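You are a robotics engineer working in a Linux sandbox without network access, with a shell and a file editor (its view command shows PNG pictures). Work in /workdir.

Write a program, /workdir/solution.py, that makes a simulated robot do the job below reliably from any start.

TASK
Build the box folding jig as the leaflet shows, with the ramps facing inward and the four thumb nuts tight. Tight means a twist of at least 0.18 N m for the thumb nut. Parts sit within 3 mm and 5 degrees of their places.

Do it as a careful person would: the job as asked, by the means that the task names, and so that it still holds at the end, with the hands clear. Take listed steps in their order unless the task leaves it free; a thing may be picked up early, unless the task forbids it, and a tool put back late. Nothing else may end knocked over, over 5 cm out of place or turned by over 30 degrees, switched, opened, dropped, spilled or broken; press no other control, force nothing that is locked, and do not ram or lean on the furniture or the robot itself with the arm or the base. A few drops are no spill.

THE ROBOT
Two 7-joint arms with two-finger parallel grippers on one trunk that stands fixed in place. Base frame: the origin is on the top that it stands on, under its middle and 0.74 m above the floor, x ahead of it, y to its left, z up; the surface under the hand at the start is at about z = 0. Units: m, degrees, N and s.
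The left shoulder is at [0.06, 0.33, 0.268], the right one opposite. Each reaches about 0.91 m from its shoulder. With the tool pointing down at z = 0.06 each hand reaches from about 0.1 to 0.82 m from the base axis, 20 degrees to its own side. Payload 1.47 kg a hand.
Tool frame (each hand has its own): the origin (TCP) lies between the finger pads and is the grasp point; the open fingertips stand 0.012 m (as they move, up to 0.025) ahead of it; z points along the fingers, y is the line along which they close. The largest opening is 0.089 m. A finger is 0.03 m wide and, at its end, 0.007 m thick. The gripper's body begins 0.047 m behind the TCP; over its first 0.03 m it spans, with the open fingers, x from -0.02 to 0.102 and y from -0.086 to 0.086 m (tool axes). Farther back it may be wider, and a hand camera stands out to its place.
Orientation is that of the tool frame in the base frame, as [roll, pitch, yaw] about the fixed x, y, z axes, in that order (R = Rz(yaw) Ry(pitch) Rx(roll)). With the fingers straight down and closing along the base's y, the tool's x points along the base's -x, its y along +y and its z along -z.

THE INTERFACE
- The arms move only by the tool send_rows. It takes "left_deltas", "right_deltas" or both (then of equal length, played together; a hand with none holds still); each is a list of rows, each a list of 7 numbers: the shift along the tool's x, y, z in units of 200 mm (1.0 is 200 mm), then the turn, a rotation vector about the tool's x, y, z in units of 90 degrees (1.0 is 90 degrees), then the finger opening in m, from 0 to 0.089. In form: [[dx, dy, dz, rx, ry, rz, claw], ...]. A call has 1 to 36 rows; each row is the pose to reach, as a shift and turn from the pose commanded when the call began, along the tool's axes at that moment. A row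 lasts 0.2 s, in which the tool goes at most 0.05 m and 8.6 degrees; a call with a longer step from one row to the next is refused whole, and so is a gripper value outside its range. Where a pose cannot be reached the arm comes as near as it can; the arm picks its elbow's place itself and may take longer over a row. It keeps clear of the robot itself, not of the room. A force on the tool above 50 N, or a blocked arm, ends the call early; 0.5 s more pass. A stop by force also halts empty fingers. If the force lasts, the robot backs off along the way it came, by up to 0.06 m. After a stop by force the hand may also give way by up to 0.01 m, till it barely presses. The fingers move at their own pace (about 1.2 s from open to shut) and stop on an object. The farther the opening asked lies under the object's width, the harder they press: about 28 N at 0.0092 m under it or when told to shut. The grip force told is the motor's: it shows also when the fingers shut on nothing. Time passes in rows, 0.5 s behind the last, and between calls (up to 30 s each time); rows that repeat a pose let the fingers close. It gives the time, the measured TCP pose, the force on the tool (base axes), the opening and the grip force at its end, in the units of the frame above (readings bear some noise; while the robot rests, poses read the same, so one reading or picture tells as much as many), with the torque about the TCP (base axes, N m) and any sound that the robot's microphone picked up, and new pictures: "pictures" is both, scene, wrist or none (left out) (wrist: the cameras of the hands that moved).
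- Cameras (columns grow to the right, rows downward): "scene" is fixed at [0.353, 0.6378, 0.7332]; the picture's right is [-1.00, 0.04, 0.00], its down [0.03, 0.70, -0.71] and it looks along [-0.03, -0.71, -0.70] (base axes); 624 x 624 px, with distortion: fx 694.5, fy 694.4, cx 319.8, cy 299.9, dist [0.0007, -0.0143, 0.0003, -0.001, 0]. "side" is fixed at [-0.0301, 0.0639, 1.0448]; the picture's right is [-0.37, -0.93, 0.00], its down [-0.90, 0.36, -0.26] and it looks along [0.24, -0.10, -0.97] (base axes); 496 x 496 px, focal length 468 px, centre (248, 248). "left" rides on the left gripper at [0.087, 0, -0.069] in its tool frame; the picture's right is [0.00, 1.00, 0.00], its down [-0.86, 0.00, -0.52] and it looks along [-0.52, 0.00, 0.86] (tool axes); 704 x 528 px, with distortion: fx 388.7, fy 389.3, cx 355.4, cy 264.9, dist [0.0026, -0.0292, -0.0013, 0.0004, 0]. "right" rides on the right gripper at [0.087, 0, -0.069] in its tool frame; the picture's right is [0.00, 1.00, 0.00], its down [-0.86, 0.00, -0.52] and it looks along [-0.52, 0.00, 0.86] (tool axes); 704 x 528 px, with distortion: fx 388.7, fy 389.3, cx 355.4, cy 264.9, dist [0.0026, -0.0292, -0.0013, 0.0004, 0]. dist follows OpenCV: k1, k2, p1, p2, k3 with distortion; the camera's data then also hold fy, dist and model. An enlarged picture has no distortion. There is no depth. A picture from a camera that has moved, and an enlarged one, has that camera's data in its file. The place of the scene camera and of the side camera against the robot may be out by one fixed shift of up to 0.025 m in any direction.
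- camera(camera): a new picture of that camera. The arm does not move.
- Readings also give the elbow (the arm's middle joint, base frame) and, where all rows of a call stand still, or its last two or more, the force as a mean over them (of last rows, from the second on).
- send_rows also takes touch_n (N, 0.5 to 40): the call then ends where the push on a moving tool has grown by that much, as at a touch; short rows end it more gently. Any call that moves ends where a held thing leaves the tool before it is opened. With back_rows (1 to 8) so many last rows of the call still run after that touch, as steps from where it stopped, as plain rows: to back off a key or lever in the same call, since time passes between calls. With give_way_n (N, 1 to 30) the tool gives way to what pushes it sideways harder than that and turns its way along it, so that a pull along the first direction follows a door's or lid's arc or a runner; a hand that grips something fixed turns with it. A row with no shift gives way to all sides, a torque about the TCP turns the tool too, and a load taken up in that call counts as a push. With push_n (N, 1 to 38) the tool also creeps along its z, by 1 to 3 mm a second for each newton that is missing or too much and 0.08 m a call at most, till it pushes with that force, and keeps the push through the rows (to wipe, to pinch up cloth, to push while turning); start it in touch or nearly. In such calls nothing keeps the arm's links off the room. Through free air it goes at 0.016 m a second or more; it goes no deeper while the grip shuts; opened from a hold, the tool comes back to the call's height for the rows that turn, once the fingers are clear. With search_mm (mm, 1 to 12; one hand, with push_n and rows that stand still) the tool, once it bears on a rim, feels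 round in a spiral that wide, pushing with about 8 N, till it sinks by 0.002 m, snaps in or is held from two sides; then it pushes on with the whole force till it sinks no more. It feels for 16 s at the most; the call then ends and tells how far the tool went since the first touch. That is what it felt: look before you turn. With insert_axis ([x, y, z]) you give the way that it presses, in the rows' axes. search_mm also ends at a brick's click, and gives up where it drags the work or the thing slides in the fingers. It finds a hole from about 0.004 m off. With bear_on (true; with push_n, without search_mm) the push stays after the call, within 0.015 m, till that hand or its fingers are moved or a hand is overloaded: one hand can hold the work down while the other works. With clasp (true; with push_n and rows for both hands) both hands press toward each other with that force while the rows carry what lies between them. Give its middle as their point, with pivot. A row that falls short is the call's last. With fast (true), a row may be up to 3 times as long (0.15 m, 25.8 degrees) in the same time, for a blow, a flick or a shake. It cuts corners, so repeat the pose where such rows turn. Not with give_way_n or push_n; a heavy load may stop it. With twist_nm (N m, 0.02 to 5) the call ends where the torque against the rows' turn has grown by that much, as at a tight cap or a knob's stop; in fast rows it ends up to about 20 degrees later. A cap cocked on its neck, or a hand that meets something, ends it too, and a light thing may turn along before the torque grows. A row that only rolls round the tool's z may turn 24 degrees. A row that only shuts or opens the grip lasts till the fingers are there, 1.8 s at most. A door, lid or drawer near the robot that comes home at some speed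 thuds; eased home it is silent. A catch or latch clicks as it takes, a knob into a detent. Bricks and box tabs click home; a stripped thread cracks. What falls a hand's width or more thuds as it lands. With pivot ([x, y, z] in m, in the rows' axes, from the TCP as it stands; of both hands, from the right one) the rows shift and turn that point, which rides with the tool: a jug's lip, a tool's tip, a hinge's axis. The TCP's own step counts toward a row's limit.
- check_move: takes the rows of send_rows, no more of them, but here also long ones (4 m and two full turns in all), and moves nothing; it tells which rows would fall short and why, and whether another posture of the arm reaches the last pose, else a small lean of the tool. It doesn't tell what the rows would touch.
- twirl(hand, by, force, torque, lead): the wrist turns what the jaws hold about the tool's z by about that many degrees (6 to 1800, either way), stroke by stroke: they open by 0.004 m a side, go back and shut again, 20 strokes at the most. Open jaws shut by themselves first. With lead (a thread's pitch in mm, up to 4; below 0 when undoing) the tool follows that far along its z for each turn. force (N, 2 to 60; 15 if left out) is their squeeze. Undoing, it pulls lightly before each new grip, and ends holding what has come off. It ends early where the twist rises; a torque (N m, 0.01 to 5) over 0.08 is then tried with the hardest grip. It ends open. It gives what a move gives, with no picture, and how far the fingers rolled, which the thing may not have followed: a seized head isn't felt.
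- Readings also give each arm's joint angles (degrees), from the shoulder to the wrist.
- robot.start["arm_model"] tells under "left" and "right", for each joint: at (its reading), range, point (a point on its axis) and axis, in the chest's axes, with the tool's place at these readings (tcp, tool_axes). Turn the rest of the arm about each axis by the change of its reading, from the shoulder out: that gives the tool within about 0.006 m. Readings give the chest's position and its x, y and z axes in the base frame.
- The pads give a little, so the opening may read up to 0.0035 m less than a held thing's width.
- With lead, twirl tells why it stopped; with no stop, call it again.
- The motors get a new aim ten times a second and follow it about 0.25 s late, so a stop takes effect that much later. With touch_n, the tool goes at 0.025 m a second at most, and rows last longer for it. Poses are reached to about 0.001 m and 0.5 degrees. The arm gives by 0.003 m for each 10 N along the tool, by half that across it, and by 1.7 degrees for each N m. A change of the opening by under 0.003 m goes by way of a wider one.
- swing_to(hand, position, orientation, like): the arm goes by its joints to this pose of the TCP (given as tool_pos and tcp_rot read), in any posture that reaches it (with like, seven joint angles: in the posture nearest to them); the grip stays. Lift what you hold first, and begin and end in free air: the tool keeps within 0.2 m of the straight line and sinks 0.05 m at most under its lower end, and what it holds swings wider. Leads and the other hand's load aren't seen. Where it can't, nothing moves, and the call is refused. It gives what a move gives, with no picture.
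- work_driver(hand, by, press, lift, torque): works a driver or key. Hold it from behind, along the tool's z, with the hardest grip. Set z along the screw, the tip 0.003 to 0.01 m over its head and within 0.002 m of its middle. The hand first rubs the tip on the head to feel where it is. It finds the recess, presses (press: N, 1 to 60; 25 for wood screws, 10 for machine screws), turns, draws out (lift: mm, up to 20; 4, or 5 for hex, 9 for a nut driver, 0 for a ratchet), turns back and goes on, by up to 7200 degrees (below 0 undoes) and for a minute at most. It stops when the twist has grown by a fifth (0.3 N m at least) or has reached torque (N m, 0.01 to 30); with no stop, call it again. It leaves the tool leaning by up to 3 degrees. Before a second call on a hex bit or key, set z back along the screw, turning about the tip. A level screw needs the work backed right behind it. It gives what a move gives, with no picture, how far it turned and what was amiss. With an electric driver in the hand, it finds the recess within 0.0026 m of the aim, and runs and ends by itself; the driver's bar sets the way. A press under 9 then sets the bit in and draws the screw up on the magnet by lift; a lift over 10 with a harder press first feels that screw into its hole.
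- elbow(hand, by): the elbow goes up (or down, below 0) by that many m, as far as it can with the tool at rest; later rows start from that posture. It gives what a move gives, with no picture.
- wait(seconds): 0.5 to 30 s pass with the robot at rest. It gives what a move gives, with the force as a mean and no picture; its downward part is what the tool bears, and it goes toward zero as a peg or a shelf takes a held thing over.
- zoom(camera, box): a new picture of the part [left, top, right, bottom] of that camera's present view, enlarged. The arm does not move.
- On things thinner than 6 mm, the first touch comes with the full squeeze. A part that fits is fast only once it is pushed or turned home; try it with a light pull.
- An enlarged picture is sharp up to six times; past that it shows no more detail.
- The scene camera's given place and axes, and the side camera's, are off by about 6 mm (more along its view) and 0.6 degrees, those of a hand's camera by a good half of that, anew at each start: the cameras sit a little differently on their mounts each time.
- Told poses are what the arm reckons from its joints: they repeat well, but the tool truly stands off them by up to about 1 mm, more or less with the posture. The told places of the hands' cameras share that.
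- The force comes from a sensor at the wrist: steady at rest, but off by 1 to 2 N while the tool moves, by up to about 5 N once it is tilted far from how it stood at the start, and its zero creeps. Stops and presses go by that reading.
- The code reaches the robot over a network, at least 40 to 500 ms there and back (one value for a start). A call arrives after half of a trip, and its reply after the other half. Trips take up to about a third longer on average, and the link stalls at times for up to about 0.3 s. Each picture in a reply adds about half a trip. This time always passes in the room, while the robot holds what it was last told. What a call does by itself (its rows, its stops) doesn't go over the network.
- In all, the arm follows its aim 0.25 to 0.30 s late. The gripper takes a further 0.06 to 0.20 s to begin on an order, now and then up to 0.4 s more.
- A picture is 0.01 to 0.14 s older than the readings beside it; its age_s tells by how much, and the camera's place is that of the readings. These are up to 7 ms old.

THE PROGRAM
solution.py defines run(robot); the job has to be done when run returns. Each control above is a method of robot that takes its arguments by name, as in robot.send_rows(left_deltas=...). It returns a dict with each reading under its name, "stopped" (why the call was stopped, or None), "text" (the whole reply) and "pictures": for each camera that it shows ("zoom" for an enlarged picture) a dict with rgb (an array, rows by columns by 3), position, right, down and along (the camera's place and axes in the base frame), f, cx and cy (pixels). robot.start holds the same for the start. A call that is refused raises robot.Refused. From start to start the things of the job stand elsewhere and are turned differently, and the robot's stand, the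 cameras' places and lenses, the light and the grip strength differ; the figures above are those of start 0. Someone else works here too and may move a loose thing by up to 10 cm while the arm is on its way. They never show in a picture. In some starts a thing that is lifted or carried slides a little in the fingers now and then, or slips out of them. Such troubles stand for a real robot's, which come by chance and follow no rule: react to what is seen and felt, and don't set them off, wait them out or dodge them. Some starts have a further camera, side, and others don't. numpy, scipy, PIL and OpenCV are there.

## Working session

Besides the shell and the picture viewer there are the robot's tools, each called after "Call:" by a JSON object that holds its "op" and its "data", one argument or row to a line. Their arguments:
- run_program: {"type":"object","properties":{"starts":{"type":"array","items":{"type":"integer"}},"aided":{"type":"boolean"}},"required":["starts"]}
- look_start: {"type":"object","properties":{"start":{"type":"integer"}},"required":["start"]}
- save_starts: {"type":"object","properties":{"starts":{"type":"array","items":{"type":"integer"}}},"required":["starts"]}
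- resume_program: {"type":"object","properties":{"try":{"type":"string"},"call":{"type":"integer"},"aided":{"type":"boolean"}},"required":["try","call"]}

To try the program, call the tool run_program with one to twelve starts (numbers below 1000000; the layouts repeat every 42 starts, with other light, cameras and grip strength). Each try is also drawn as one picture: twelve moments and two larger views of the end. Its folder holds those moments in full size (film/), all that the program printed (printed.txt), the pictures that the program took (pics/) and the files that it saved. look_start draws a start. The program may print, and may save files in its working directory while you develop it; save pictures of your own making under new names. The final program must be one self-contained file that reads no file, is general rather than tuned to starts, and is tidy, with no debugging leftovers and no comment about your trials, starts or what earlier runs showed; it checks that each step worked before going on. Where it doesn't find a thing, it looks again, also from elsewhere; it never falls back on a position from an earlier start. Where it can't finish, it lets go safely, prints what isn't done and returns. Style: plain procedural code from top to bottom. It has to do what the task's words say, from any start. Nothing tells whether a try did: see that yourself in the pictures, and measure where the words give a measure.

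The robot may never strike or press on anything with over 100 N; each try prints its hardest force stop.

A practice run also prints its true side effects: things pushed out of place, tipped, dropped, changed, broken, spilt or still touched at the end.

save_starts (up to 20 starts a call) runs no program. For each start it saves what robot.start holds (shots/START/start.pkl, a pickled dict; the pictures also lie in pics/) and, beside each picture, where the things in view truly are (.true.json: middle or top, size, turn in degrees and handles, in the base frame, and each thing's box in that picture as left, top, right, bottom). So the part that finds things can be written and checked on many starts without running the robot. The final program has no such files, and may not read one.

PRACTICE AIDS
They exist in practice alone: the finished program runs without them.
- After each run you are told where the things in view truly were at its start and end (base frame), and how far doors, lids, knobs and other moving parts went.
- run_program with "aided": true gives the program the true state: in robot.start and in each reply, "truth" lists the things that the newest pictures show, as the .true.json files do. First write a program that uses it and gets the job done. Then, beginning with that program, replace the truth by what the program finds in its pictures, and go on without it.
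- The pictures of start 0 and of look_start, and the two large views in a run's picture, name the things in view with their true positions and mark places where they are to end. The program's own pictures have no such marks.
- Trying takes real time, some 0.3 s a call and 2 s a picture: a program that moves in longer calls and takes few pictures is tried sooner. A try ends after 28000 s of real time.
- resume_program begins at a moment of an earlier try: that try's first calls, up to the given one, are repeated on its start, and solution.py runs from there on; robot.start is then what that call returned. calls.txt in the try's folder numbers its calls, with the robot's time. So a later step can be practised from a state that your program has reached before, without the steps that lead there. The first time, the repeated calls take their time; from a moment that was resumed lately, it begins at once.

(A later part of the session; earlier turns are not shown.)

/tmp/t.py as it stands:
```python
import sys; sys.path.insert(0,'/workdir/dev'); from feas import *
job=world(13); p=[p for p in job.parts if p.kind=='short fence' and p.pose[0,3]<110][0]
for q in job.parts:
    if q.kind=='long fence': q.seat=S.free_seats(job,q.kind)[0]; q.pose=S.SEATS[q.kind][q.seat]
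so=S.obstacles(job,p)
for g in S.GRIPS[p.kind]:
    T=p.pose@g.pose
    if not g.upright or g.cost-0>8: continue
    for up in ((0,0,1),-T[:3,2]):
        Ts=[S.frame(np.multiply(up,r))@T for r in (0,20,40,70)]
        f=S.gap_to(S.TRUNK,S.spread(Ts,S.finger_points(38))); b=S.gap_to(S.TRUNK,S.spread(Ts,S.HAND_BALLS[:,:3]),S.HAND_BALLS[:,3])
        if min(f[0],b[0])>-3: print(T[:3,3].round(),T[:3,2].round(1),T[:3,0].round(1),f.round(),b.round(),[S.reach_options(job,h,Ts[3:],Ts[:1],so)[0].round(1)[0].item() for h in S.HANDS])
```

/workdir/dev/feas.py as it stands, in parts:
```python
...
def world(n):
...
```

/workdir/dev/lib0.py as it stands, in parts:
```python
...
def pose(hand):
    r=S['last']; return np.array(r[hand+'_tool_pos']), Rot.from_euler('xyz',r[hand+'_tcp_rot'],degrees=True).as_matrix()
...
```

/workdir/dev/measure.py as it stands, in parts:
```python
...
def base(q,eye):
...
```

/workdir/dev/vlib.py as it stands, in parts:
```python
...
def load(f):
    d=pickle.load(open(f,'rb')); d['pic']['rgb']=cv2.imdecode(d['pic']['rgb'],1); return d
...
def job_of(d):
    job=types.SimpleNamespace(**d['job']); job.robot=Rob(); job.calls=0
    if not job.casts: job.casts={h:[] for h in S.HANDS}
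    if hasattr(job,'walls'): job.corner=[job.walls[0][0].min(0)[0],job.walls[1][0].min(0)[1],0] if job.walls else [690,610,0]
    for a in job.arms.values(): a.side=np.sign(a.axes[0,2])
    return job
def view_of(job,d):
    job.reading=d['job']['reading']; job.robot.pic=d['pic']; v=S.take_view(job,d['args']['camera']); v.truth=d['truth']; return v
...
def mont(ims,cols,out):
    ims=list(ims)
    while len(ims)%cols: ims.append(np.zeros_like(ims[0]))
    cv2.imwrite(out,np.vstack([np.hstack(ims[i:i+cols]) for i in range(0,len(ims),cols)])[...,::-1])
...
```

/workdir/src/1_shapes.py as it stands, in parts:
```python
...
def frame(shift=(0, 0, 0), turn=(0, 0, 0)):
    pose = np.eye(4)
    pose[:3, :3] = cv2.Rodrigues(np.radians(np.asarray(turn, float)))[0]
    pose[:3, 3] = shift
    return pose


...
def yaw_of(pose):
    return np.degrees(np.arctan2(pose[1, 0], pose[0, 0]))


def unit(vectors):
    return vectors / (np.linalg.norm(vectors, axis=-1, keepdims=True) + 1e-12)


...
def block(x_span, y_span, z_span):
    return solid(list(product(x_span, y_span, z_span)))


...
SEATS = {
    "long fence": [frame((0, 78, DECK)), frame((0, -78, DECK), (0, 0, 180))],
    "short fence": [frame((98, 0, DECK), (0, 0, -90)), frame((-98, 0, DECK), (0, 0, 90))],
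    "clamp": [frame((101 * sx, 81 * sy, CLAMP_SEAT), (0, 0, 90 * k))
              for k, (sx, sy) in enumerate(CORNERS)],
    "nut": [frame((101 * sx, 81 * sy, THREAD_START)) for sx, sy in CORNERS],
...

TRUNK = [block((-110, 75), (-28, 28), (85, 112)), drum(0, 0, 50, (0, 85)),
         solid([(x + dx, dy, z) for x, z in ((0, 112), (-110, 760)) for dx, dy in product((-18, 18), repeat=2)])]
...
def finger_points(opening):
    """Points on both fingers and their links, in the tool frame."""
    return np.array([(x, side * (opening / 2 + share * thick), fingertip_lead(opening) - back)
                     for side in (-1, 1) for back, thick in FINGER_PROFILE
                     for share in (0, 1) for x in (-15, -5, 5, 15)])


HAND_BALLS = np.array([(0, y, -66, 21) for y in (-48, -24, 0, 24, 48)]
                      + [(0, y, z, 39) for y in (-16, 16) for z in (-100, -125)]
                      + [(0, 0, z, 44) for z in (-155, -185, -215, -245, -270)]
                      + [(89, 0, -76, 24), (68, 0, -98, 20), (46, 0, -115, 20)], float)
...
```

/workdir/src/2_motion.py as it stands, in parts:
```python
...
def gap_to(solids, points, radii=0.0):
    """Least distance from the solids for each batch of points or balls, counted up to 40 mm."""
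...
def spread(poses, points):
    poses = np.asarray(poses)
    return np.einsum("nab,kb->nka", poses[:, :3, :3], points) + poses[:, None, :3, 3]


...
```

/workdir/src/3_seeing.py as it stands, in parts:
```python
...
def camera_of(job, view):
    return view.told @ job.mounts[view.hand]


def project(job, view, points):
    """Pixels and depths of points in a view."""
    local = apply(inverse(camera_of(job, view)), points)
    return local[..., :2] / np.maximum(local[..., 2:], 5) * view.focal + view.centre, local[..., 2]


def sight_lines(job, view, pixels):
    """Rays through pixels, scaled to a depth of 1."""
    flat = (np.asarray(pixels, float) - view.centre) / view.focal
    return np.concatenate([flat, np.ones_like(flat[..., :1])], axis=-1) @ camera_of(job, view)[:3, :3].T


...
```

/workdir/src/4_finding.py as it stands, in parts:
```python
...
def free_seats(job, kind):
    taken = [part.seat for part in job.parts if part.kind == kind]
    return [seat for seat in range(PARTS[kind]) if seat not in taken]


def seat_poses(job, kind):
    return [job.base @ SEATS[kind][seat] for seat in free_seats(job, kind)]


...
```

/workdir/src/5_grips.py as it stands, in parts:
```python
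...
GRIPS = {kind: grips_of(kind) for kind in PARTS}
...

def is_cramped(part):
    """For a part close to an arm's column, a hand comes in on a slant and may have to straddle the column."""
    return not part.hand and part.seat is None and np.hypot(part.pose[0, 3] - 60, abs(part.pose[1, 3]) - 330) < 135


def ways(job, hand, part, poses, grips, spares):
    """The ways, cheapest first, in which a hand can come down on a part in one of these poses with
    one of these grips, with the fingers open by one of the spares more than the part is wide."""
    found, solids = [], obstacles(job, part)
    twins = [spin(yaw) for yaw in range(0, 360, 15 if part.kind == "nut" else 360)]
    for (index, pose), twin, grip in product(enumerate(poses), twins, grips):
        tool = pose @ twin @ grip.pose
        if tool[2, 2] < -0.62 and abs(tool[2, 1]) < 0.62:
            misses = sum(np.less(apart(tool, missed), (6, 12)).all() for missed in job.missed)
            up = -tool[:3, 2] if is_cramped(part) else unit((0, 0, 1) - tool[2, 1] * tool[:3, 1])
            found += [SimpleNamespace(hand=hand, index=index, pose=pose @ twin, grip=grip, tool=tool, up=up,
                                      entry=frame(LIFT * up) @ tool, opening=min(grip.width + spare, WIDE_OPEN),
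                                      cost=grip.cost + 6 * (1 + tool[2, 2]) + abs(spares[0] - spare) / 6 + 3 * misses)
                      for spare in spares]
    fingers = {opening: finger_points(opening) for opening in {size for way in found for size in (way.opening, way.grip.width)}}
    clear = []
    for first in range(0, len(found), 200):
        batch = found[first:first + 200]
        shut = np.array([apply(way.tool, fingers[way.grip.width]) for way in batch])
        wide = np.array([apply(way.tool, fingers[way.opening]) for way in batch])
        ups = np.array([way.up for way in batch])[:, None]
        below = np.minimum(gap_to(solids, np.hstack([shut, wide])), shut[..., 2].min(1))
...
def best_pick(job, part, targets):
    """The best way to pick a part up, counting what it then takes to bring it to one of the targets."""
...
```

```bash
cd /workdir && python3 /tmp/t.py; ls runs | tail -40; ls shots/13/pics; grep -l . runs/*_13/log.txt 2>/dev/null
```

```text
[ 86. -55.  41.] [ 0.3  0.7 -0.7] [-0.3 -0.7 -0.7] [ 7.  9.  4. -3.] [15. 15. 22. 32.] [inf, inf]
[ 86. -55.  41.] [ 0.3  0.7 -0.7] [-0.3 -0.7 -0.7] [ 7. 16. 22. 35.] [15.  8.  9.  9.] [inf, inf]
[ 87. -53.  42.] [ 0.2  0.5 -0.9] [-0.3 -0.8 -0.5] [ 3.  6.  0. -6.] [ 2. 13. 16. 26.] [inf, inf]
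[ 87. -53.  42.] [ 0.2  0.5 -0.9] [-0.3 -0.8 -0.5] [ 3.  9. 14. 24.] [ 2. 10. 28. 40.] [inf, inf]
[ 87. -53.  55.] [ 0.2  0.5 -0.9] [-0.3 -0.8 -0.5] [ 5.  4. -4. -0.] [ 6. 16. 19. 26.] [inf, 9.9]
[ 87. -53.  55.] [ 0.2  0.5 -0.9] [-0.3 -0.8 -0.5] [ 5.  9. 10. 24.] [ 6. 23. 35. 40.] [inf, inf]
[ 88. -50.  41.] [ 0.1  0.2 -1. ] [-0.4 -0.9 -0.3] [-3. -3. -2. -6.] [-2. -1.  9.  9.] [inf, inf]
[ 88. -50.  41.] [ 0.1  0.2 -1. ] [-0.4 -0.9 -0.3] [-3.  1.  6. 10.] [-2.  4. 10. 26.] [inf, inf]
[ 88. -50.  41.] [ 0.1  0.2 -1. ] [0.4 0.9 0.3] [-3. -3. -2. -6.] [-2. -1.  9.  9.] [inf, inf]
[ 88. -50.  41.] [ 0.1  0.2 -1. ] [0.4 0.9 0.3] [-3.  1.  6. 10.] [-2.  4. 10. 26.] [inf, inf]
[ 87. -53.  42.] [ 0.2  0.5 -0.9] [0.3 0.8 0.5] [ 3.  6.  0. -6.] [ 2. 13. 16. 26.] [inf, inf]
[ 87. -53.  42.] [ 0.2  0.5 -0.9] [0.3 0.8 0.5] [ 3.  9. 14. 24.] [ 2. 10. 28. 40.] [inf, inf]
[ 87. -53.  55.] [ 0.2  0.5 -0.9] [0.3 0.8 0.5] [ 5.  4. -4. -0.] [ 6. 16. 19. 26.] [inf, 10.0]
[ 87. -53.  55.] [ 0.2  0.5 -0.9] [0.3 0.8 0.5] [ 5.  9. 10. 24.] [ 6. 23. 35. 40.] [inf, inf]
[ 86. -55.  41.] [ 0.3  0.7 -0.7] [0.3 0.7 0.7] [ 7.  9.  4. -3.] [15. 15. 22. 32.] [inf, inf]
[ 86. -55.  41.] [ 0.3  0.7 -0.7] [0.3 0.7 0.7] [ 7. 16. 22. 35.] [15.  8.  9.  9.] [inf, inf]
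[108.   1.  41.] [-0.3 -0.7 -0.7] [ 0.3  0.7 -0.7] [11. -3. -4. -1.] [ 6.  6.  6. 25.] [inf, inf]
[108.   1.  41.] [-0.3 -0.7 -0.7] [ 0.3  0.7 -0.7] [11.  8. 11. 16.] [ 6. 18. 31. 40.] [inf, inf]
[107.  -1.  42.] [-0.2 -0.5 -0.9] [ 0.3  0.8 -0.5] [ 3. -7. -5. -3.] [-3. -3.  6. 36.] [inf, inf]
[107.  -1.  42.] [-0.2 -0.5 -0.9] [ 0.3  0.8 -0.5] [ 3. -2.  4. 10.] [-3.  1.  9. 27.] [inf, inf]
[107.  -1.  42.] [-0.2 -0.5 -0.9] [-0.3 -0.8  0.5] [ 3. -7. -5. -3.] [-3. -3.  6. 36.] [inf, inf]
[107.  -1.  42.] [-0.2 -0.5 -0.9] [-0.3 -0.8  0.5] [ 3. -2.  4. 10.] [-3.  1.  9. 27.] [inf, inf]
[108.   1.  41.] [-0.3 -0.7 -0.7] [-0.3 -0.7  0.7] [11. -3. -4. -1.] [ 6.  6.  6. 25.] [inf, 4.6]
[108.   1.  41.] [-0.3 -0.7 -0.7] [-0.3 -0.7  0.7] [11.  8. 11. 16.] [ 6. 18. 31. 40.] [inf, inf]
007_start32
008_start32
009_start32
010_start11
010_start17
010_start29
010_start35
010_start37
010_start4
011_start1
011_start29
011_start4
012_start1
013_start1
014_start1
015_start1
015_start13
015_start17
015_start32
015_start34
015_start4
016_start14
016_start2
016_start22
016_start4
017_start14
018_start0
018_start13
018_start17
018_start2
019_start13
020_start2
021_start113
021_start25
021_start3
021_start31
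021_start39
021_start51
021_start58
021_start6
000_left.json
000_left.png
000_left.true.json
000_right.json
000_right.png
000_right.true.json
000_scene.json
000_scene.png
000_scene.true.json
000_side.json
000_side.png
000_side.true.json
```

```bash
cd /workdir && python3 - <<'E'
import json,cv2,numpy as np
for c in ('scene','side'):
    t=json.load(open(f'shots/13/pics/000_{c}.true.json'))
    for x in t['things']:
        if 'short' in x['name']: print(c,x)
E
```

```text
scene {'name': 'short fence', 'centre': [0.208, 0.139, 0.029], 'size': [0.11, 0.03, 0.044], 'yaw': 111.0, 'tilt': 7, 'foot_top_z': [0.0, 0.057], 'box': [362, 164, 388, 200]}
scene {'name': 'short fence', 'centre': [0.097, -0.027, 0.022], 'size': [0.11, 0.03, 0.044], 'yaw': 68.0, 'tilt': 0, 'foot_top_z': [0.0, 0.044], 'box': [278, 196, 326, 240]}
side {'name': 'short fence', 'centre': [0.208, 0.139, 0.029], 'size': [0.11, 0.03, 0.044], 'yaw': 111.0, 'tilt': 7, 'foot_top_z': [0.0, 0.057], 'box': [71, 180, 123, 205]}
side {'name': 'short fence', 'centre': [0.097, -0.027, 0.022], 'size': [0.11, 0.03, 0.044], 'yaw': 68.0, 'tilt': 0, 'foot_top_z': [0.0, 0.044], 'box': [105, 248, 142, 298]}
```

```bash
cd /workdir && cat dev/vlib.py | head -60; ls runs/015_start13 | head -30; grep -n "camera" runs/015_start13/log.txt | head -5; head -12 runs/015_start13/log.txt | cut -c1-200
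```

```text
import sys,pickle,glob,json,time,types,cv2,numpy as np
np.set_printoptions(precision=2,suppress=True,linewidth=200)
S=types.ModuleType('S'); exec(compile(''.join(open(f).read() for f in sorted(glob.glob('/workdir/src/*.py'))),'ALL','exec'),S.__dict__)
KIND={'jig base':'base','long fence':'long fence','short fence':'short fence','corner clamp':'clamp','thumb nut':'nut','jig leaflet':'leaflet','clamp board':'board','fence board':'board'}
def load(f):
    d=pickle.load(open(f,'rb')); d['pic']['rgb']=cv2.imdecode(d['pic']['rgb'],1); return d
class Rob:
    def camera(s,camera): return {'pictures':{camera:s.pic}}
def job_of(d):
    job=types.SimpleNamespace(**d['job']); job.robot=Rob(); job.calls=0
    if not job.casts: job.casts={h:[] for h in S.HANDS}
    if hasattr(job,'walls'): job.corner=[job.walls[0][0].min(0)[0],job.walls[1][0].min(0)[1],0] if job.walls else [690,610,0]
    for a in job.arms.values(): a.side=np.sign(a.axes[0,2])
    return job
def view_of(job,d):
    job.reading=d['job']['reading']; job.robot.pic=d['pic']; v=S.take_view(job,d['args']['camera']); v.truth=d['truth']; return v
def run_views(folder):
    ds=[load(f) for f in sorted(glob.glob(folder+'/v*.pkl'))]; job=job_of(ds[0]); vs=[view_of(job,d) for d in ds]
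    T={}
    for d in ds:
        for t in d['truth'] or []: T[t['name'],tuple(t.get('centre',()))]=t
    return job,vs,[t for t in T.values() if t['name'] in KIND]
def tpose(t):
    k=KIND[t['name']]; P=S.frame(np.array(t['centre'])*1000,(0,0,t['yaw']))
    return P@S.frame(-S.SHAPES[k].middle)
def draw(job,v,things,scale=1,screens=[]):
    im=cv2.resize(v.rgb.clip(0,255).astype(np.uint8),None,fx=scale,fy=scale,interpolation=cv2.INTER_CUBIC if scale>1 else cv2.INTER_AREA)
    for k,P in things:
        e=S.visible_edges(job,v,k,P,screens)
        if len(e):
            for u in (S.project(job,v,S.apply(P,e[:,:3]))[0]+.5)*scale-.5: cv2.circle(im,(int(u[0]*16),int(u[1]*16)),10,(0,255,0),-1,cv2.LINE_AA,4)
    return im
def mont(ims,cols,out):
    ims=list(ims)
    while len(ims)%cols: ims.append(np.zeros_like(ims[0]))
    cv2.imwrite(out,np.vstack([np.hstack(ims[i:i+cols]) for i in range(0,len(ims),cols)])[...,::-1])
def shot_views(n):
    r=Rob(); r.start=pickle.load(open(f'/workdir/shots/{n}/start.pkl','rb')); job=S.begin(r); vs=[]; T={}
    for h in S.HANDS: r.pic=r.start['pictures'][h]; vs.append(S.take_view(job,h))
    for f in glob.glob(f'/workdir/shots/{n}/pics/*.true.json'):
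        for t in json.load(open(f))['things']: T[t['name'],tuple(t.get('centre',()))]=t
    return job,vs,[t for t in T.values() if t['name'] in KIND]
_tp=tpose
def tpose(t):
    if t['name']=='jig leaflet': return S.frame([t['centre'][0]*1000,t['centre'][1]*1000,0],(0,0,t['yaw']+90))@S.frame((-99.3,0,0))
    return _tp(t)@S.spin(90*('board' in t['name']))
calls.txt
film
film.png
log.txt
pics
printed.txt
solution.py
v0007.pkl
v0009.pkl
v0011.pkl
7:#7 camera right [1.1/7]
9:#9 camera right [1.4/9]
11:#11 camera right [1.6/12]
#1 send_ l t=1.1 [462.4, -8.7, 299.8] [-180.0, 0.0, 180.0] F [-0.1, -0.1, -0.1] Tz -0.01 w 88.7   [0]
#2 send_ r t=2.2 [68.1, -729.9, 322.2] [-180.0, 0.0, -180.0] F [-0.2, -0.1, -0.1] Tz 0.01 w 88.7   [1]
#3 swing l t=4.5 [471.9, 326.5, 354.4] [177.5, 2.1, -138.9] F [0.0, -0.2, 0.1] Tz 0.0 w 88.7 q [-8, -13, 9, 110, -1, 83, -138] off 0  [2]
#4 swing l t=5.9 [284.7, 517.1, 368.9] [-179.5, -0.1, -97.8] F [-0.3, 0.1, -0.3] Tz 0.0 w 88.7 q [-36, -35, -2, 125, -1, 90, -136] off 3  [2]
#5 swing r t=7.8 [284.6, -518.5, 368.8] [-179.8, -0.1, -131.7] F [0.0, -0.1, 0.0] Tz 0.0 w 88.7 q [-40, -35, 0, 125, 0, 90, 92] off 0  [4]
#6 swing r t=10.2 [368.6, -547.9, 551.9] [-165.3, 80.1, -160.4] F [-0.2, 0.2, -0.4] Tz -0.02 w 88.7 q [-67, -45, -2, 135, 79, 73, 90] off 3  [6]
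#7 camera right [1.1/7]
#8 swing r t=11.9 [375.3, -566.6, 297.9] [117.8, 52.0, 126.3] F [-0.2, 0.3, -0.4] Tz -0.01 w 88.7 q [-67, -25, -2, 152, 80, 74, 90] off 2  [8]
#9 camera right [1.4/9]
#10 swing r t=14.0 [70.9, -744.5, 390.8] [-178.5, 56.7, 135.7] F [0.0, 0.4, -0.2] Tz -0.03 w 88.7 q [-107, -35, -2, 140, 58, 59, 91] off 3  [11]
#11 camera right [1.6/12]
```

```bash
cd /workdir && cat > /tmp/m.py <<'E'
import sys; sys.path.insert(0,'/workdir/dev'); from vlib import *
ims=[]
fs=sorted(glob.glob('runs/018_start13/v*.pkl'))
last=load(fs[-1])
for f in fs[:30]:
    d=load(f); job=job_of(d); job.mounts=last['job']['mounts']; v=view_of(job,d)
    px,dep=S.project(job,v,np.array([60,0,80.]))
    if dep>50 and 40<px[0]<660 and 40<px[1]<490:
        im=v.rgb.clip(0,255).astype(np.uint8); s=3
        im=cv2.resize(im,None,fx=s,fy=s,interpolation=cv2.INTER_CUBIC)
        for c,_ in S.TRUNK[:2]:
            for u in S.project(job,v,c)[0]: cv2.circle(im,(int(u[0]*s+1),int(u[1]*s+1)),3,(0,255,0),-1)
        im=np.pad(im,((300,300),(300,300),(0,0))); x,y=(px*s).astype(int)
        ims.append(im[y+50:y+550,x+50:x+550]); print(f,S.camera_of(job,v)[:3,3].round(),dep)
mont(ims[:6],3,'/tmp/o.png')
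E
python3 /tmp/m.py
```

```text
runs/018_start13/v0006.pkl [220. -91. 460.] 386.76827170905204
runs/018_start13/v0026.pkl [ 296. -309.  257.] 309.2703552933893
runs/018_start13/v0060.pkl [251.  25. 460.] 393.3372329405003
```

View /tmp/o.png

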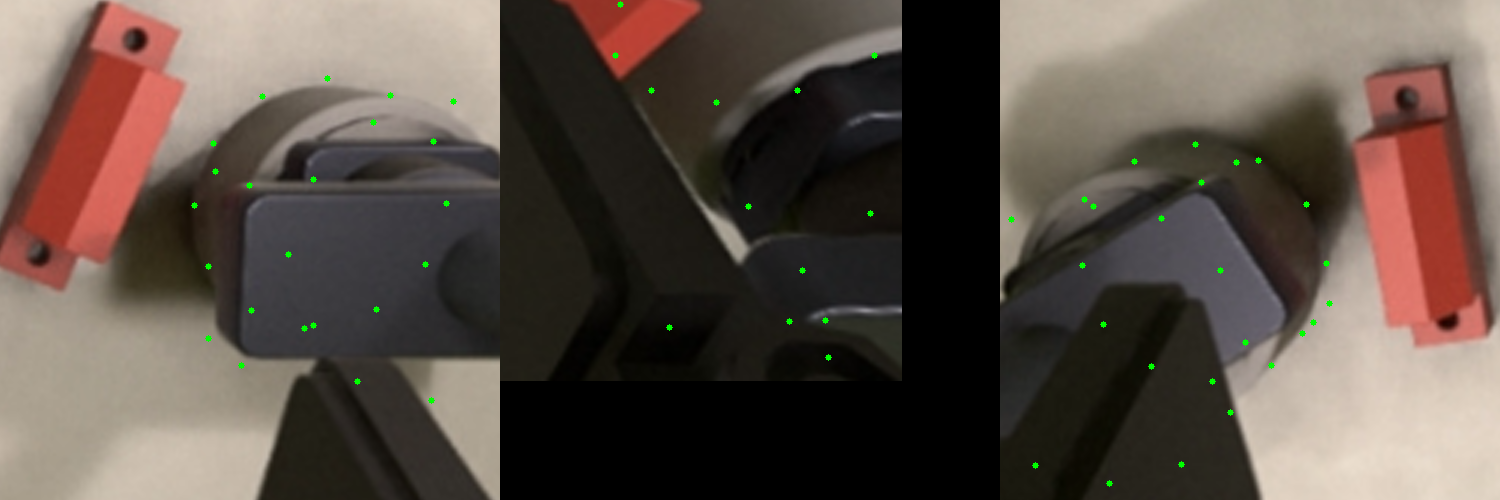

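```bash
cd /workdir && cat > /tmp/m2.py <<'E'
import sys; sys.path.insert(0,'/workdir/dev'); from vlib import *
fs=sorted(glob.glob('runs/018_start13/v*.pkl')); last=load(fs[-1])
def ray(f,uv):
    d=load('runs/018_start13/'+f); job=job_of(d); job.mounts=last['job']['mounts']; v=view_of(job,d)
    px,dep=S.project(job,v,np.array([60,0,80.])); x,y=(px*3).astype(int)
    p=(np.array(uv)+(x-250,y-250)-1)/3
    return S.camera_of(job,v)[:3,3],S.unit(S.sight_lines(job,v,p))
def tri(*rs):
    A=sum(np.eye(3)-np.outer(d,d) for o,d in rs); b=sum((np.eye(3)-np.outer(d,d))@o for o,d in rs); X=np.linalg.solve(A,b)
    return X,[np.linalg.norm(np.cross(X-o,d)).round(1) for o,d in rs]
print(tri(ray('v0006.pkl',(243,196)),ray('v0060.pkl',(290,324))))
print(tri(ray('v0006.pkl',(239,356)),ray('v0060.pkl',(207,187))))
print(tri(ray('v0006.pkl',(243,196)),ray('v0060.pkl',(207,187))))
print(tri(ray('v0006.pkl',(239,356)),ray('v0060.pkl',(290,324))))
E
python3 /tmp/m2.py; python3 - <<'E'
import cv2,numpy as np
ims=[]
for n in (13,28,29,40):
    im=cv2.imread(f'/workdir/shots/{n}/pics/000_scene.png'); ims.append(cv2.resize(im,(700,700)))
cv2.imwrite('/tmp/o.png',np.vstack([np.hstack(ims[:2]),np.hstack(ims[2:])]))
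E
```

```text
(array([ 74.57, -24.01, 110.56]), [np.float64(1.7), np.float64(1.7)])
(array([ 74.57,  26.  , 109.46]), [np.float64(0.1), np.float64(0.1)])
(array([ -25.08,   22.45, -109.96]), [np.float64(10.8), np.float64(10.8)])
(array([120.72,  -9.22, 211.79]), [np.float64(3.3), np.float64(3.3)])
```

View /tmp/o.png

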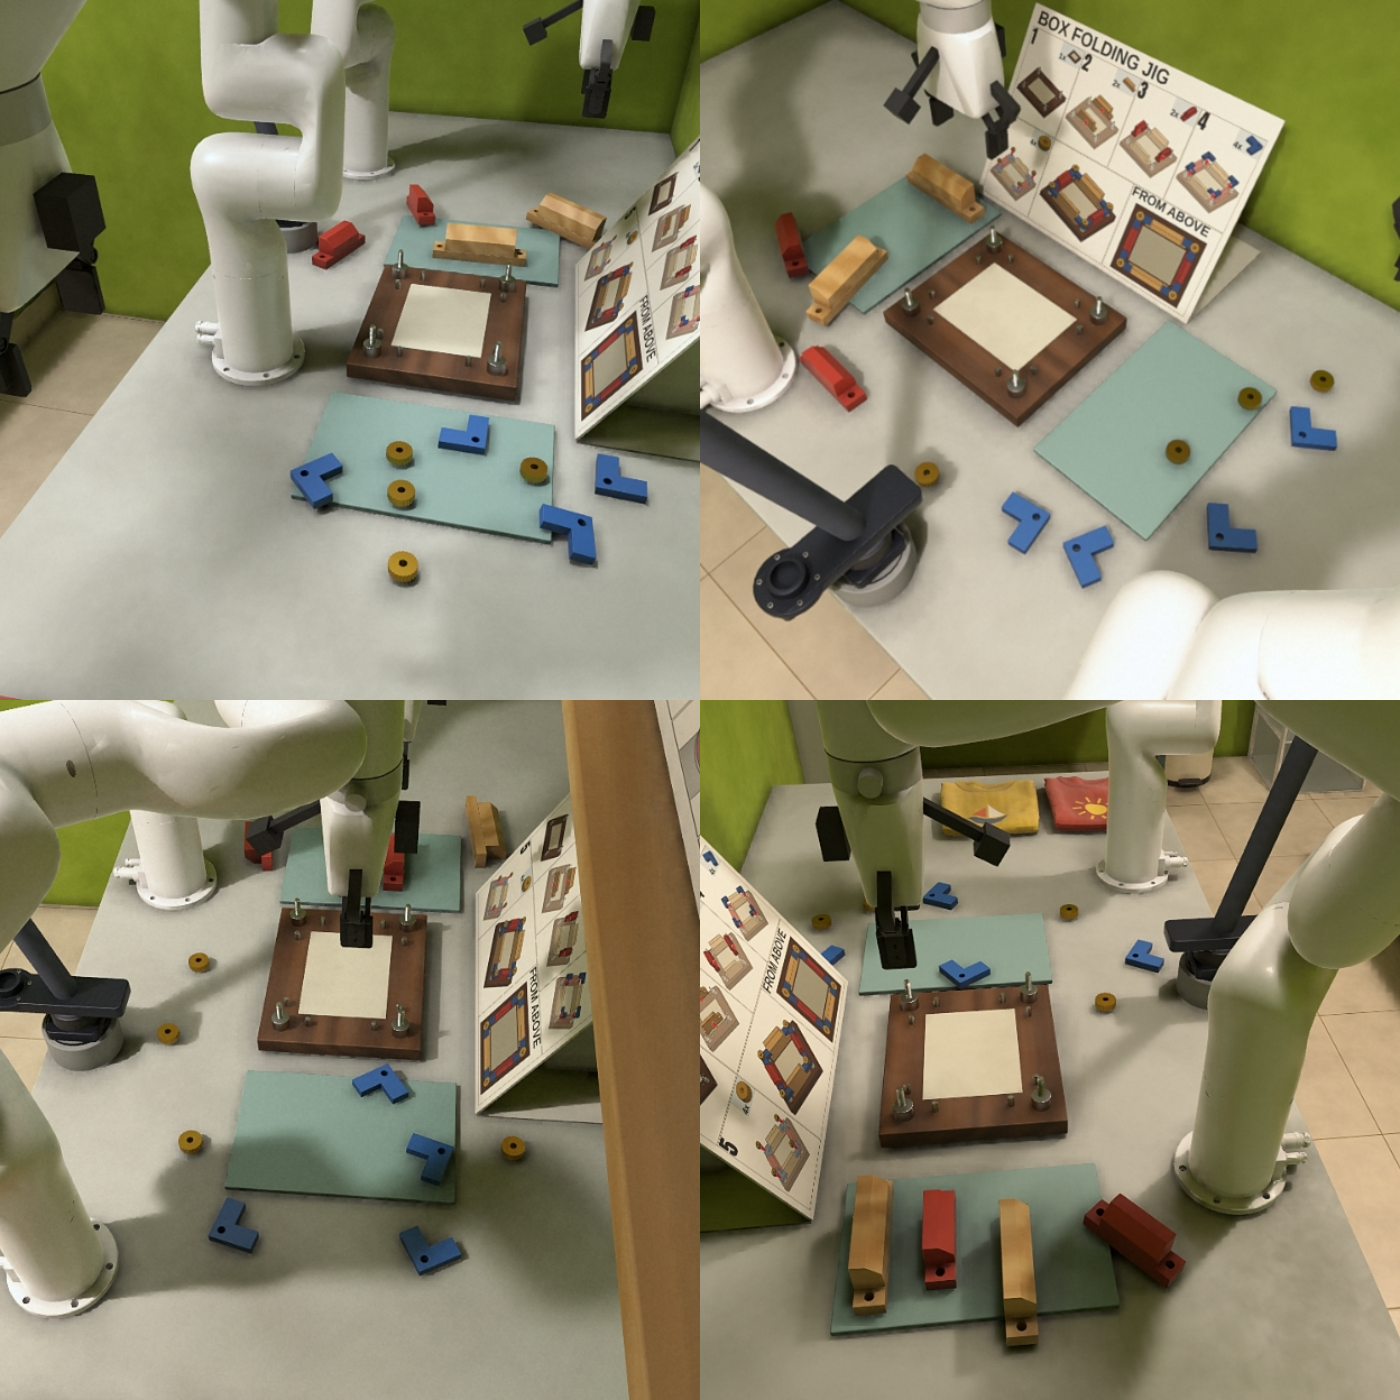

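```bash
cd /workdir && cat > /tmp/e.py <<'E'
import sys; sys.path.insert(0,'/workdir/dev'); from ed import *
sub("block((-110, 75), (-28, 28), (85, 112))","block((-110, 75), (-25, 25), (85, 111))")
fn('is_cramped','''
def is_cramped(part):
    """Close to the mast or an arm's column, a hand may have to come in on a slant or to straddle a column."""
    feet = np.array([(60, -330), (20, 0), (60, 330)])
    return not part.hand and part.seat is None and np.linalg.norm(feet - part.pose[:2, 3], axis=1).min() < 135
''')
sub('''            up = -tool[:3, 2] if is_cramped(part) else unit((0, 0, 1) - tool[2, 1] * tool[:3, 1])
''','''            plumb = unit((0, 0, 1) - tool[2, 1] * tool[:3, 1])
            ups = [-tool[:3, 2], unit(plumb - tool[:3, 2]), plumb] if is_cramped(part) else [plumb]
''')
sub("                      for spare in spares]","                      for up, spare in product(ups, spares)]")
E
python3 /tmp/e.py; cat > /tmp/t2.py <<'E'
import sys; sys.path.insert(0,'/workdir/dev'); from feas import *
for n in eval(sys.argv[1]):
  job=world(n)
  for k in S.PARTS:
    for p in job.parts:
        if p.kind==k and S.is_cramped(p):
            t=time.time(); w=S.best_pick(job,p,S.seat_poses(job,k))
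            print(n,k,p.pose[:3,3].round(),'%.0fs'%(time.time()-t),end=' ')
            if w is None: print('NOPICK'); continue
            Ts=[S.frame(w.up*r)@w.tool for r in (0,20,40,70)]
            print(w.hand,'c%.1f'%w.cost,'z',w.tool[:3,2].round(1),'up',w.up.round(1),w.opening,w.posture.round(),S.gap_to(S.TRUNK[:5],S.spread(Ts,S.finger_points(w.opening))).round(),S.gap_to(S.TRUNK[:5],S.spread(Ts,S.HAND_BALLS[:,:3]),S.HAND_BALLS[:,3]).round())
    for q in job.parts:
        if q.kind==k: q.seat=S.free_seats(job,q.kind)[0]; q.pose=S.SEATS[q.kind][q.seat]
E
python3 /tmp/t2.py "range(42)"
```

```text
0 short fence [135. -31.   0.] 2s left c8.3 z [-0.  0. -1.] up [ 0. -0.  1.] 46 [ 80.  -4.  -0. 143.  -0.  41. -13.] [12. 12. 12. 20.] [ 4.  6. 12. 40.]
0 clamp [ 159. -270.    0.] 3s right c33.9 z [-0.4  0.2 -0.9] up [ 0.4 -0.2  0.9] 40 [ -4. -25.  -2. 165.  11.  68.  17.] [40. 40. 40. 40.] [40. 40. 40. 40.]
0 nut [  97. -211.    0.] 12s left c6.8 z [-0.1 -0.3 -1. ] up [0.1 0.3 1. ] 45.5 [ 83.  13.   2. 129.  10.  24. 154.] [40. 40. 40. 40.] [40. 40. 40. 39.]
2 short fence [143. -23.   0.] 2s right c6.0 z [ 0.  0. -1.] up [-0. -0.  1.] 46 [ 73. -22.  -1. 160.  -1.  42. -39.] [27. 27. 27. 27.] [16. 16. 16. 40.]
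4 clamp [ 141. -427.    0.] 2s right c33.3 z [-0.2  0.4 -0.9] up [ 0.2 -0.4  0.9] 40 [-57. -14.  -0. 156.   3.  68.   4.] [40. 40. 40. 40.] [40. 40. 40. 40.]
10 clamp [ 116. -216.    0.] 2s right c32.7 z [-0.1 -0.5 -0.9] up [0.1 0.5 0.9] 40 [ 69. -14.   0. 155.  -2.  68.  -3.] [40. 40. 40. 40.] [36. 33. 34. 31.]
13 short fence [ 97. -27.   0.] 2s right c24.8 z [-0.3 -0.7 -0.7] up [0.1 0.4 0.9] 46 [  40.   33.   42.  107.   -9.   92. -159.] [10.  4.  3.  4.] [ 8. 15. 22. 32.]
14 nut [ 155. -267.    0.] 23s left c10.2 z [-0.5 -0.1 -0.9] up [0.5 0.1 0.9] 45.5 [31. 49. 49. 91. -6. 56. 86.] [40. 40. 40. 40.] [40. 40. 40. 40.]
14 nut [ 166. -347.    0.] 18s right c10.1 z [-0.5  0.1 -0.9] up [ 0.5 -0.1  0.9] 45.5 [ -7. -25.   0. 165.  -1.  70.  -1.] [40. 40. 40. 40.] [40. 40. 40. 40.]
16 clamp [119.  24.   0.] 2s left c30.4 z [-0. -0. -1.] up [0. 0. 1.] 40 [ 72. -15.   2. 157.   1.  38.  62.] [40. 40. 40. 40.] [31. 33. 33. 40.]
19 short fence [115.  78.   0.] 2s right c3.6 z [ 0. -0. -1.] up [-0.  0.  1.] 46 [ 81.  -0.   2. 139.   0.  41.  52.] [39. 39. 39. 39.] [ 9.  9. 28. 40.]
19 nut [ 162. -288.    0.] 22s left c9.1 z [-0.2 -0.1 -1. ] up [0.2 0.1 1. ] 45.5 [ 32.  58.  62.  85. -38.  64. 111.] [40. 40. 40. 40.] [40. 40. 40. 40.]
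21 nut [143.  35.   0.] 12s right c1.9 z [ 0. -0. -1.] up [-0.  0.  1.] 45.5 [ 76.  -5.   1. 147.   0.  38.  33.] [34. 30. 30. 30.] [18. 18. 18. 31.]
23 clamp [ 180. -376.    0.] 4s right c34.2 z [-0.2  0.5 -0.9] up [ 0.2 -0.5  0.9] 40 [   3.  -29.  -54.  160.  -11.   68. -147.] [40. 40. 40. 40.] [40. 40. 40. 40.]
23 nut [ 173. -318.    0.] 27s left c10.2 z [-0.5  0.  -0.9] up [0. 0. 1.] 45.5 [67. 56.  6. 56. 24. 80. 63.] [40. 40. 40. 40.] [40. 40. 40. 40.]
28 short fence [128. 235.   0.] 2s left c12.7 z [ 0.   0.5 -0.9] up [ 0. -0.  1.] 46 [ 71. -39.   4. 170.  -8.  78. -17.] [37. 37. 37. 37.] [40. 40. 40. 40.]
28 nut [115.  34.   0.] 10s left c6.0 z [-0.2  0.1 -1. ] up [ 0.1 -0.1  1. ] 45.5 [ 72. -11.  -1. 151.  13.  52.  36.] [11. 14. 16. 19.] [15. 18. 20. 31.]
29 nut [111.  17.   0.] 12s right c5.9 z [-0.2 -0.1 -1. ] up [-0.  0.  1.] 45.5 [ 75.  -5.   0. 144.  17.  49.  47.] [26. 21. 17. 12.] [19. 19. 19. 32.]
30 nut [ 176. -331.    0.] 43s right c12.8 z [-0.2  0.1 -1. ] up [ 0.2 -0.1  1. ] 45.5 [  79.  -49.  -70.  159.  141.  -60. -100.] [40. 40. 40. 40.] [40. 40. 40. 40.]
31 long fence [108.  74.   0.] 2s right c3.5 z [ 0. -0. -1.] up [-0.  0.  1.] 46 [ 83.  -1.   0. 140.   0.  41.  10.] [38. 38. 39. 40.] [ 9.  9. 28. 40.]
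31 clamp [  91. -448.    0.] 3s right c33.0 z [ 0.3  0.4 -0.9] up [-0.3 -0.4  0.9] 40 [-103.  -20.   -2.  161.   10.   68.   14.] [40. 40. 40. 40.] [40. 40. 40. 40.]
35 short fence [103. -78.   0.] 4s left c3.8 z [-0. -0. -1.] up [0. 0. 1.] 46 [ 83.  -0.   1. 139.   0.  41.  14.] [40. 40. 40. 40.] [ 9.  9. 28. 40.]
38 nut [126.  13.   0.] 15s left c3.1 z [ 0. -0. -1.] up [-0.  0.  1.] 45.5 [ 76. -15.   2. 157.   1.  38.  85.] [33. 31. 31. 31.] [10. 10. 17. 31.]
39 nut [ 153. -328.    0.] 25s left c37.8 z [-0.5  0.1 -0.9] up [0. 0. 1.] 45.5 [ 54.  75.  58.  39. -26.  90.  76.] [28. 28. 28. 28.] [40. 40. 40. 40.]
40 clamp [ 99. -77.   0.] 1s left c3.9 z [-0. -0. -1.] up [0. 0. 1.] 64.5 [ 35.   2.  51. 140.  -2.  39.  11.] [35. 35. 35. 35.] [11. 11. 15. 29.]
41 nut [129. -66.   0.] 14s left c2.2 z [-0. -0. -1.] up [0. 0. 1.] 45.5 [ 78.  -0.   2. 141.   0.  39.  73.] [40. 40. 40. 40.] [17. 17. 17. 33.]
```

```bash
cd /workdir && cat > /tmp/t3.py <<'E'
import sys; sys.path.insert(0,'/workdir/dev'); from feas import *
job=world(39)
for q in job.parts:
    print(q.kind,q.pose[:3,3].round())
    if q.kind!='nut': q.seat=S.free_seats(job,q.kind)[0]; q.pose=S.SEATS[q.kind][q.seat]
p=[p for p in job.parts if p.kind=='nut' and S.is_cramped(p)][0]
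print(job.base[:3,3],S.yaw_of(job.base))
for h in S.HANDS:
  for sp in (8,16,45,59):
    ws=S.ways(job,h,p,[p.pose],S.GRIPS['nut'],(sp,))
    for w in ws[:3]:
        print(h,sp,'c%.1f'%w.cost,'z',w.tool[:3,2].round(1),'y',w.tool[:3,1].round(1),'up',w.up.round(1),w.posture.round(),S.gap_to(S.COLUMNS,S.spread([w.tool],S.finger_points(w.opening))).round(),S.gap_to(S.COLUMNS,S.spread([w.tool],S.finger_points(29))).round())
E
python3 /tmp/t3.py; grep -E "REFUSED|NOTRAVEL|pick_up|reach|short" runs/021_start39/log.txt | tail -30 | cut -c1-260
```

```text
long fence [502. 233.  15.]
short fence [519.  99.   7.]
long fence [390. 155.   8.]
short fence [226. 122.   8.]
clamp [ 283. -359.    8.]
clamp [ 591. -465.    0.]
clamp [ 414. -404.    8.]
clamp [ 376. -552.    0.]
nut [ 397. -456.    8.]
nut [ 153. -328.    0.]
nut [ 195. -184.    0.]
nut [ 233. -500.    8.]
[ 348. -170.    0.] -90.0
left 8 c32.9 z [-0.5  0.1 -0.9] y [-0.2 -1.   0. ] up [0. 0. 1.] [ 54.  75.  58.  39. -26.  90.  76.] [27.] [26.]
left 8 c32.9 z [-0.5  0.1 -0.9] y [-0.2 -1.   0. ] up [0. 0. 1.] [ 54.  75.  58.  39. -26.  90.  76.] [27.] [26.]
left 8 c34.9 z [-0.5  0.1 -0.9] y [-0.2 -1.   0. ] up [0. 0. 1.] [ 54.  74.  58.  39. -26.  91.  76.] [27.] [26.]
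left 16 c32.9 z [-0.5  0.1 -0.9] y [-0.2 -1.   0. ] up [0. 0. 1.] [ 54.  75.  58.  39. -26.  90.  76.] [28.] [26.]
left 16 c32.9 z [-0.5  0.1 -0.9] y [-0.2 -1.   0. ] up [0. 0. 1.] [ 54.  75.  58.  39. -26.  90.  76.] [28.] [26.]
left 16 c34.9 z [-0.5  0.1 -0.9] y [-0.2 -1.   0. ] up [0. 0. 1.] [ 54.  74.  58.  39. -26.  91.  76.] [28.] [26.]
left 45 c32.9 z [-0.5  0.1 -0.9] y [-0.2 -1.   0. ] up [0. 0. 1.] [ 54.  75.  58.  39. -26.  90.  76.] [32.] [26.]
left 45 c32.9 z [-0.5  0.1 -0.9] y [-0.2 -1.   0. ] up [0. 0. 1.] [ 54.  75.  58.  39. -26.  90.  76.] [32.] [26.]
left 45 c34.9 z [-0.5  0.1 -0.9] y [-0.2 -1.   0. ] up [0. 0. 1.] [ 54.  74.  58.  39. -26.  91.  76.] [32.] [26.]
left 59 c10.2 z [-0.5 -0.1 -0.9] y [ 0.1 -1.   0. ] up [-0.  0.  1.] [ 47.  61.  46.  64. -10.  70.  86.] [39.] [28.]
left 59 c10.2 z [-0.5 -0.1 -0.9] y [ 0.1 -1.   0. ] up [-0.  0.  1.] [ 47.  61.  46.  64. -10.  70.  86.] [39.] [28.]
left 59 c10.2 z [-0.5 -0.1 -0.9] y [ 0.1 -1.   0. ] up [0.3 0.  1. ] [ 47.  62.  46.  62. -10.  72.  84.] [39.] [28.]
right 8 c31.5 z [-0.5  0.1 -0.9] y [-0.2 -1.   0. ] up [ 0.5 -0.1  0.9] [ -5. -29.  -0. 167.   2.  71.   3.] [27.] [26.]
right 8 c31.5 z [-0.5  0.1 -0.9] y [-0.2 -1.   0. ] up [ 0.5 -0.1  0.9] [ -5. -29.  -0. 167.   2.  71.   3.] [27.] [26.]
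right 8 c31.5 z [-0.5  0.1 -0.9] y [-0.2 -1.   0. ] up [ 0.3 -0.   1. ] [ -4. -35.  -0. 170.   2.  75.   3.] [27.] [26.]
right 16 c31.5 z [-0.5  0.1 -0.9] y [-0.2 -1.   0. ] up [ 0.5 -0.1  0.9] [ -5. -29.  -0. 167.   2.  71.   3.] [28.] [26.]
right 16 c31.5 z [-0.5  0.1 -0.9] y [-0.2 -1.   0. ] up [ 0.5 -0.1  0.9] [ -5. -29.  -0. 167.   2.  71.   3.] [28.] [26.]
right 16 c31.5 z [-0.5  0.1 -0.9] y [-0.2 -1.   0. ] up [ 0.3 -0.   1. ] [ -4. -35.  -0. 170.   2.  75.   3.] [28.] [26.]
right 45 c31.5 z [-0.5  0.1 -0.9] y [-0.2 -1.   0. ] up [ 0.5 -0.1  0.9] [ -5. -29.  -0. 167.   2.  71.   3.] [32.] [26.]
right 45 c31.5 z [-0.5  0.1 -0.9] y [-0.2 -1.   0. ] up [ 0.5 -0.1  0.9] [ -5. -29.  -0. 167.   2.  71.   3.] [32.] [26.]
right 45 c31.5 z [-0.5  0.1 -0.9] y [-0.2 -1.   0. ] up [ 0.3 -0.   1. ] [ -4. -35.  -0. 170.   2.  75.   3.] [32.] [26.]
right 59 c10.7 z [-0.5 -0.1 -0.9] y [ 0.1 -1.   0. ] up [0.5 0.1 0.9] [  4. -29.   0. 167.  -1.  72.  -1.] [39.] [28.]
right 59 c10.7 z [-0.5 -0.1 -0.9] y [ 0.1 -1.   0. ] up [0.5 0.1 0.9] [  4. -29.   0. 167.  -1.  72.  -1.] [39.] [28.]
right 59 c10.7 z [-0.5 -0.1 -0.9] y [ 0.1 -1.   0. ] up [0.3 0.  1. ] [  4. -35.   0. 170.  -1.  76.  -2.] [39.] [28.]
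> pick_up nu[ 152.6 -329.7    7. ] y-0 t0 right cost 40.2 grip 3.0
#341 REFUSED swing_to [ 157.4 -329.7  101.2] [ -77.   48.   95.  155.  146.  -68. -123.] it found no way there; nothing moved
  < travel NOTRAVEL right [ -77.   48.   95.  155.  146.  -68. -123.]
  < pick_up FAILED
> pick_up nu[ 152.6 -329.7    7. ] y-0 t0 right cost 42.6 grip 3.0
#349 REFUSED swing_to [ 156.  -333.1  101.2] [  54.   13.  -87.  156. -159.  -56.  171.] it found no way there; nothing moved
  < travel NOTRAVEL right [  54.   13.  -87.  156. -159.  -56.  171.]
  < pick_up FAILED
> pick_up nu[ 152.6 -329.7    7. ] y-0 t0 right cost 44.4 grip 5.0
#351 REFUSED swing_to [ 156.8 -332.1  104.4] [-48. -51.  36. 172.  26.  87. -11.] it found no way there; nothing moved
  < travel NOTRAVEL right [-48. -51.  36. 172.  26.  87. -11.]
  < pick_up FAILED
> pick_up nu[ 152.6 -329.7    7. ] y-0 t0 right cost 46.8 grip 5.0
#354 REFUSED swing_to [ 155.  -333.8  104.4] [  -1.   -1.  -37.  157. -167.  -53. -168.] it found no way there; nothing moved
  < travel NOTRAVEL right [  -1.   -1.  -37.  157. -167.  -53. -168.]
  < pick_up FAILED
> pick_up nu[ 152.6 -329.7    7. ] y-0 t0 right cost 48.9 grip 5.0
#359 REFUSED swing_to [ 155.  -325.6  104.4] [  1.  -1.  37. 157. 167. -53. 168.] it found no way there; nothing moved
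  < travel NOTRAVEL right [  1.  -1.  37. 157. 167. -53. 168.]
  < pick_up FAILED
> pick_up nu[ 152.6 -329.7    7. ] y-0 t0 right cost 55.1 grip 9.5
#360 REFUSED swing_to [ 154.5 -330.8  106.2] [  35.  -22.  -40.  162.  171.  -49. -144.] it found no way there; nothing moved
  < travel NOTRAVEL right [  35.  -22.  -40.  162.  171.  -49. -144.]
  < pick_up FAILED
#362 REFUSED swing_to [ 152.8 -329.6  278.8] [ 16. -63.   5. 152.  -6. 112. 151.] it found no way there; nothing moved
  < travel NOTRAVEL right [ 16. -63.   5. 152.  -6. 112. 151.]
#363 REFUSED swing_to [ 152.9 -329.7  278.8] [-35. -65.  20. 150.   8. 114. 153.] it found no way there; nothing moved
  < travel NOTRAVEL right [-35. -65.  20. 150.   8. 114. 153.]
#364 REFUSED swing_to [ 152.8 -329.9  278.8] [ -16.  -63.   -5.  152.    7.  112. -151.] it found no way there; nothing moved
  < travel NOTRAVEL right [ -16.  -63.   -5.  152.    7.  112. -151.]
```

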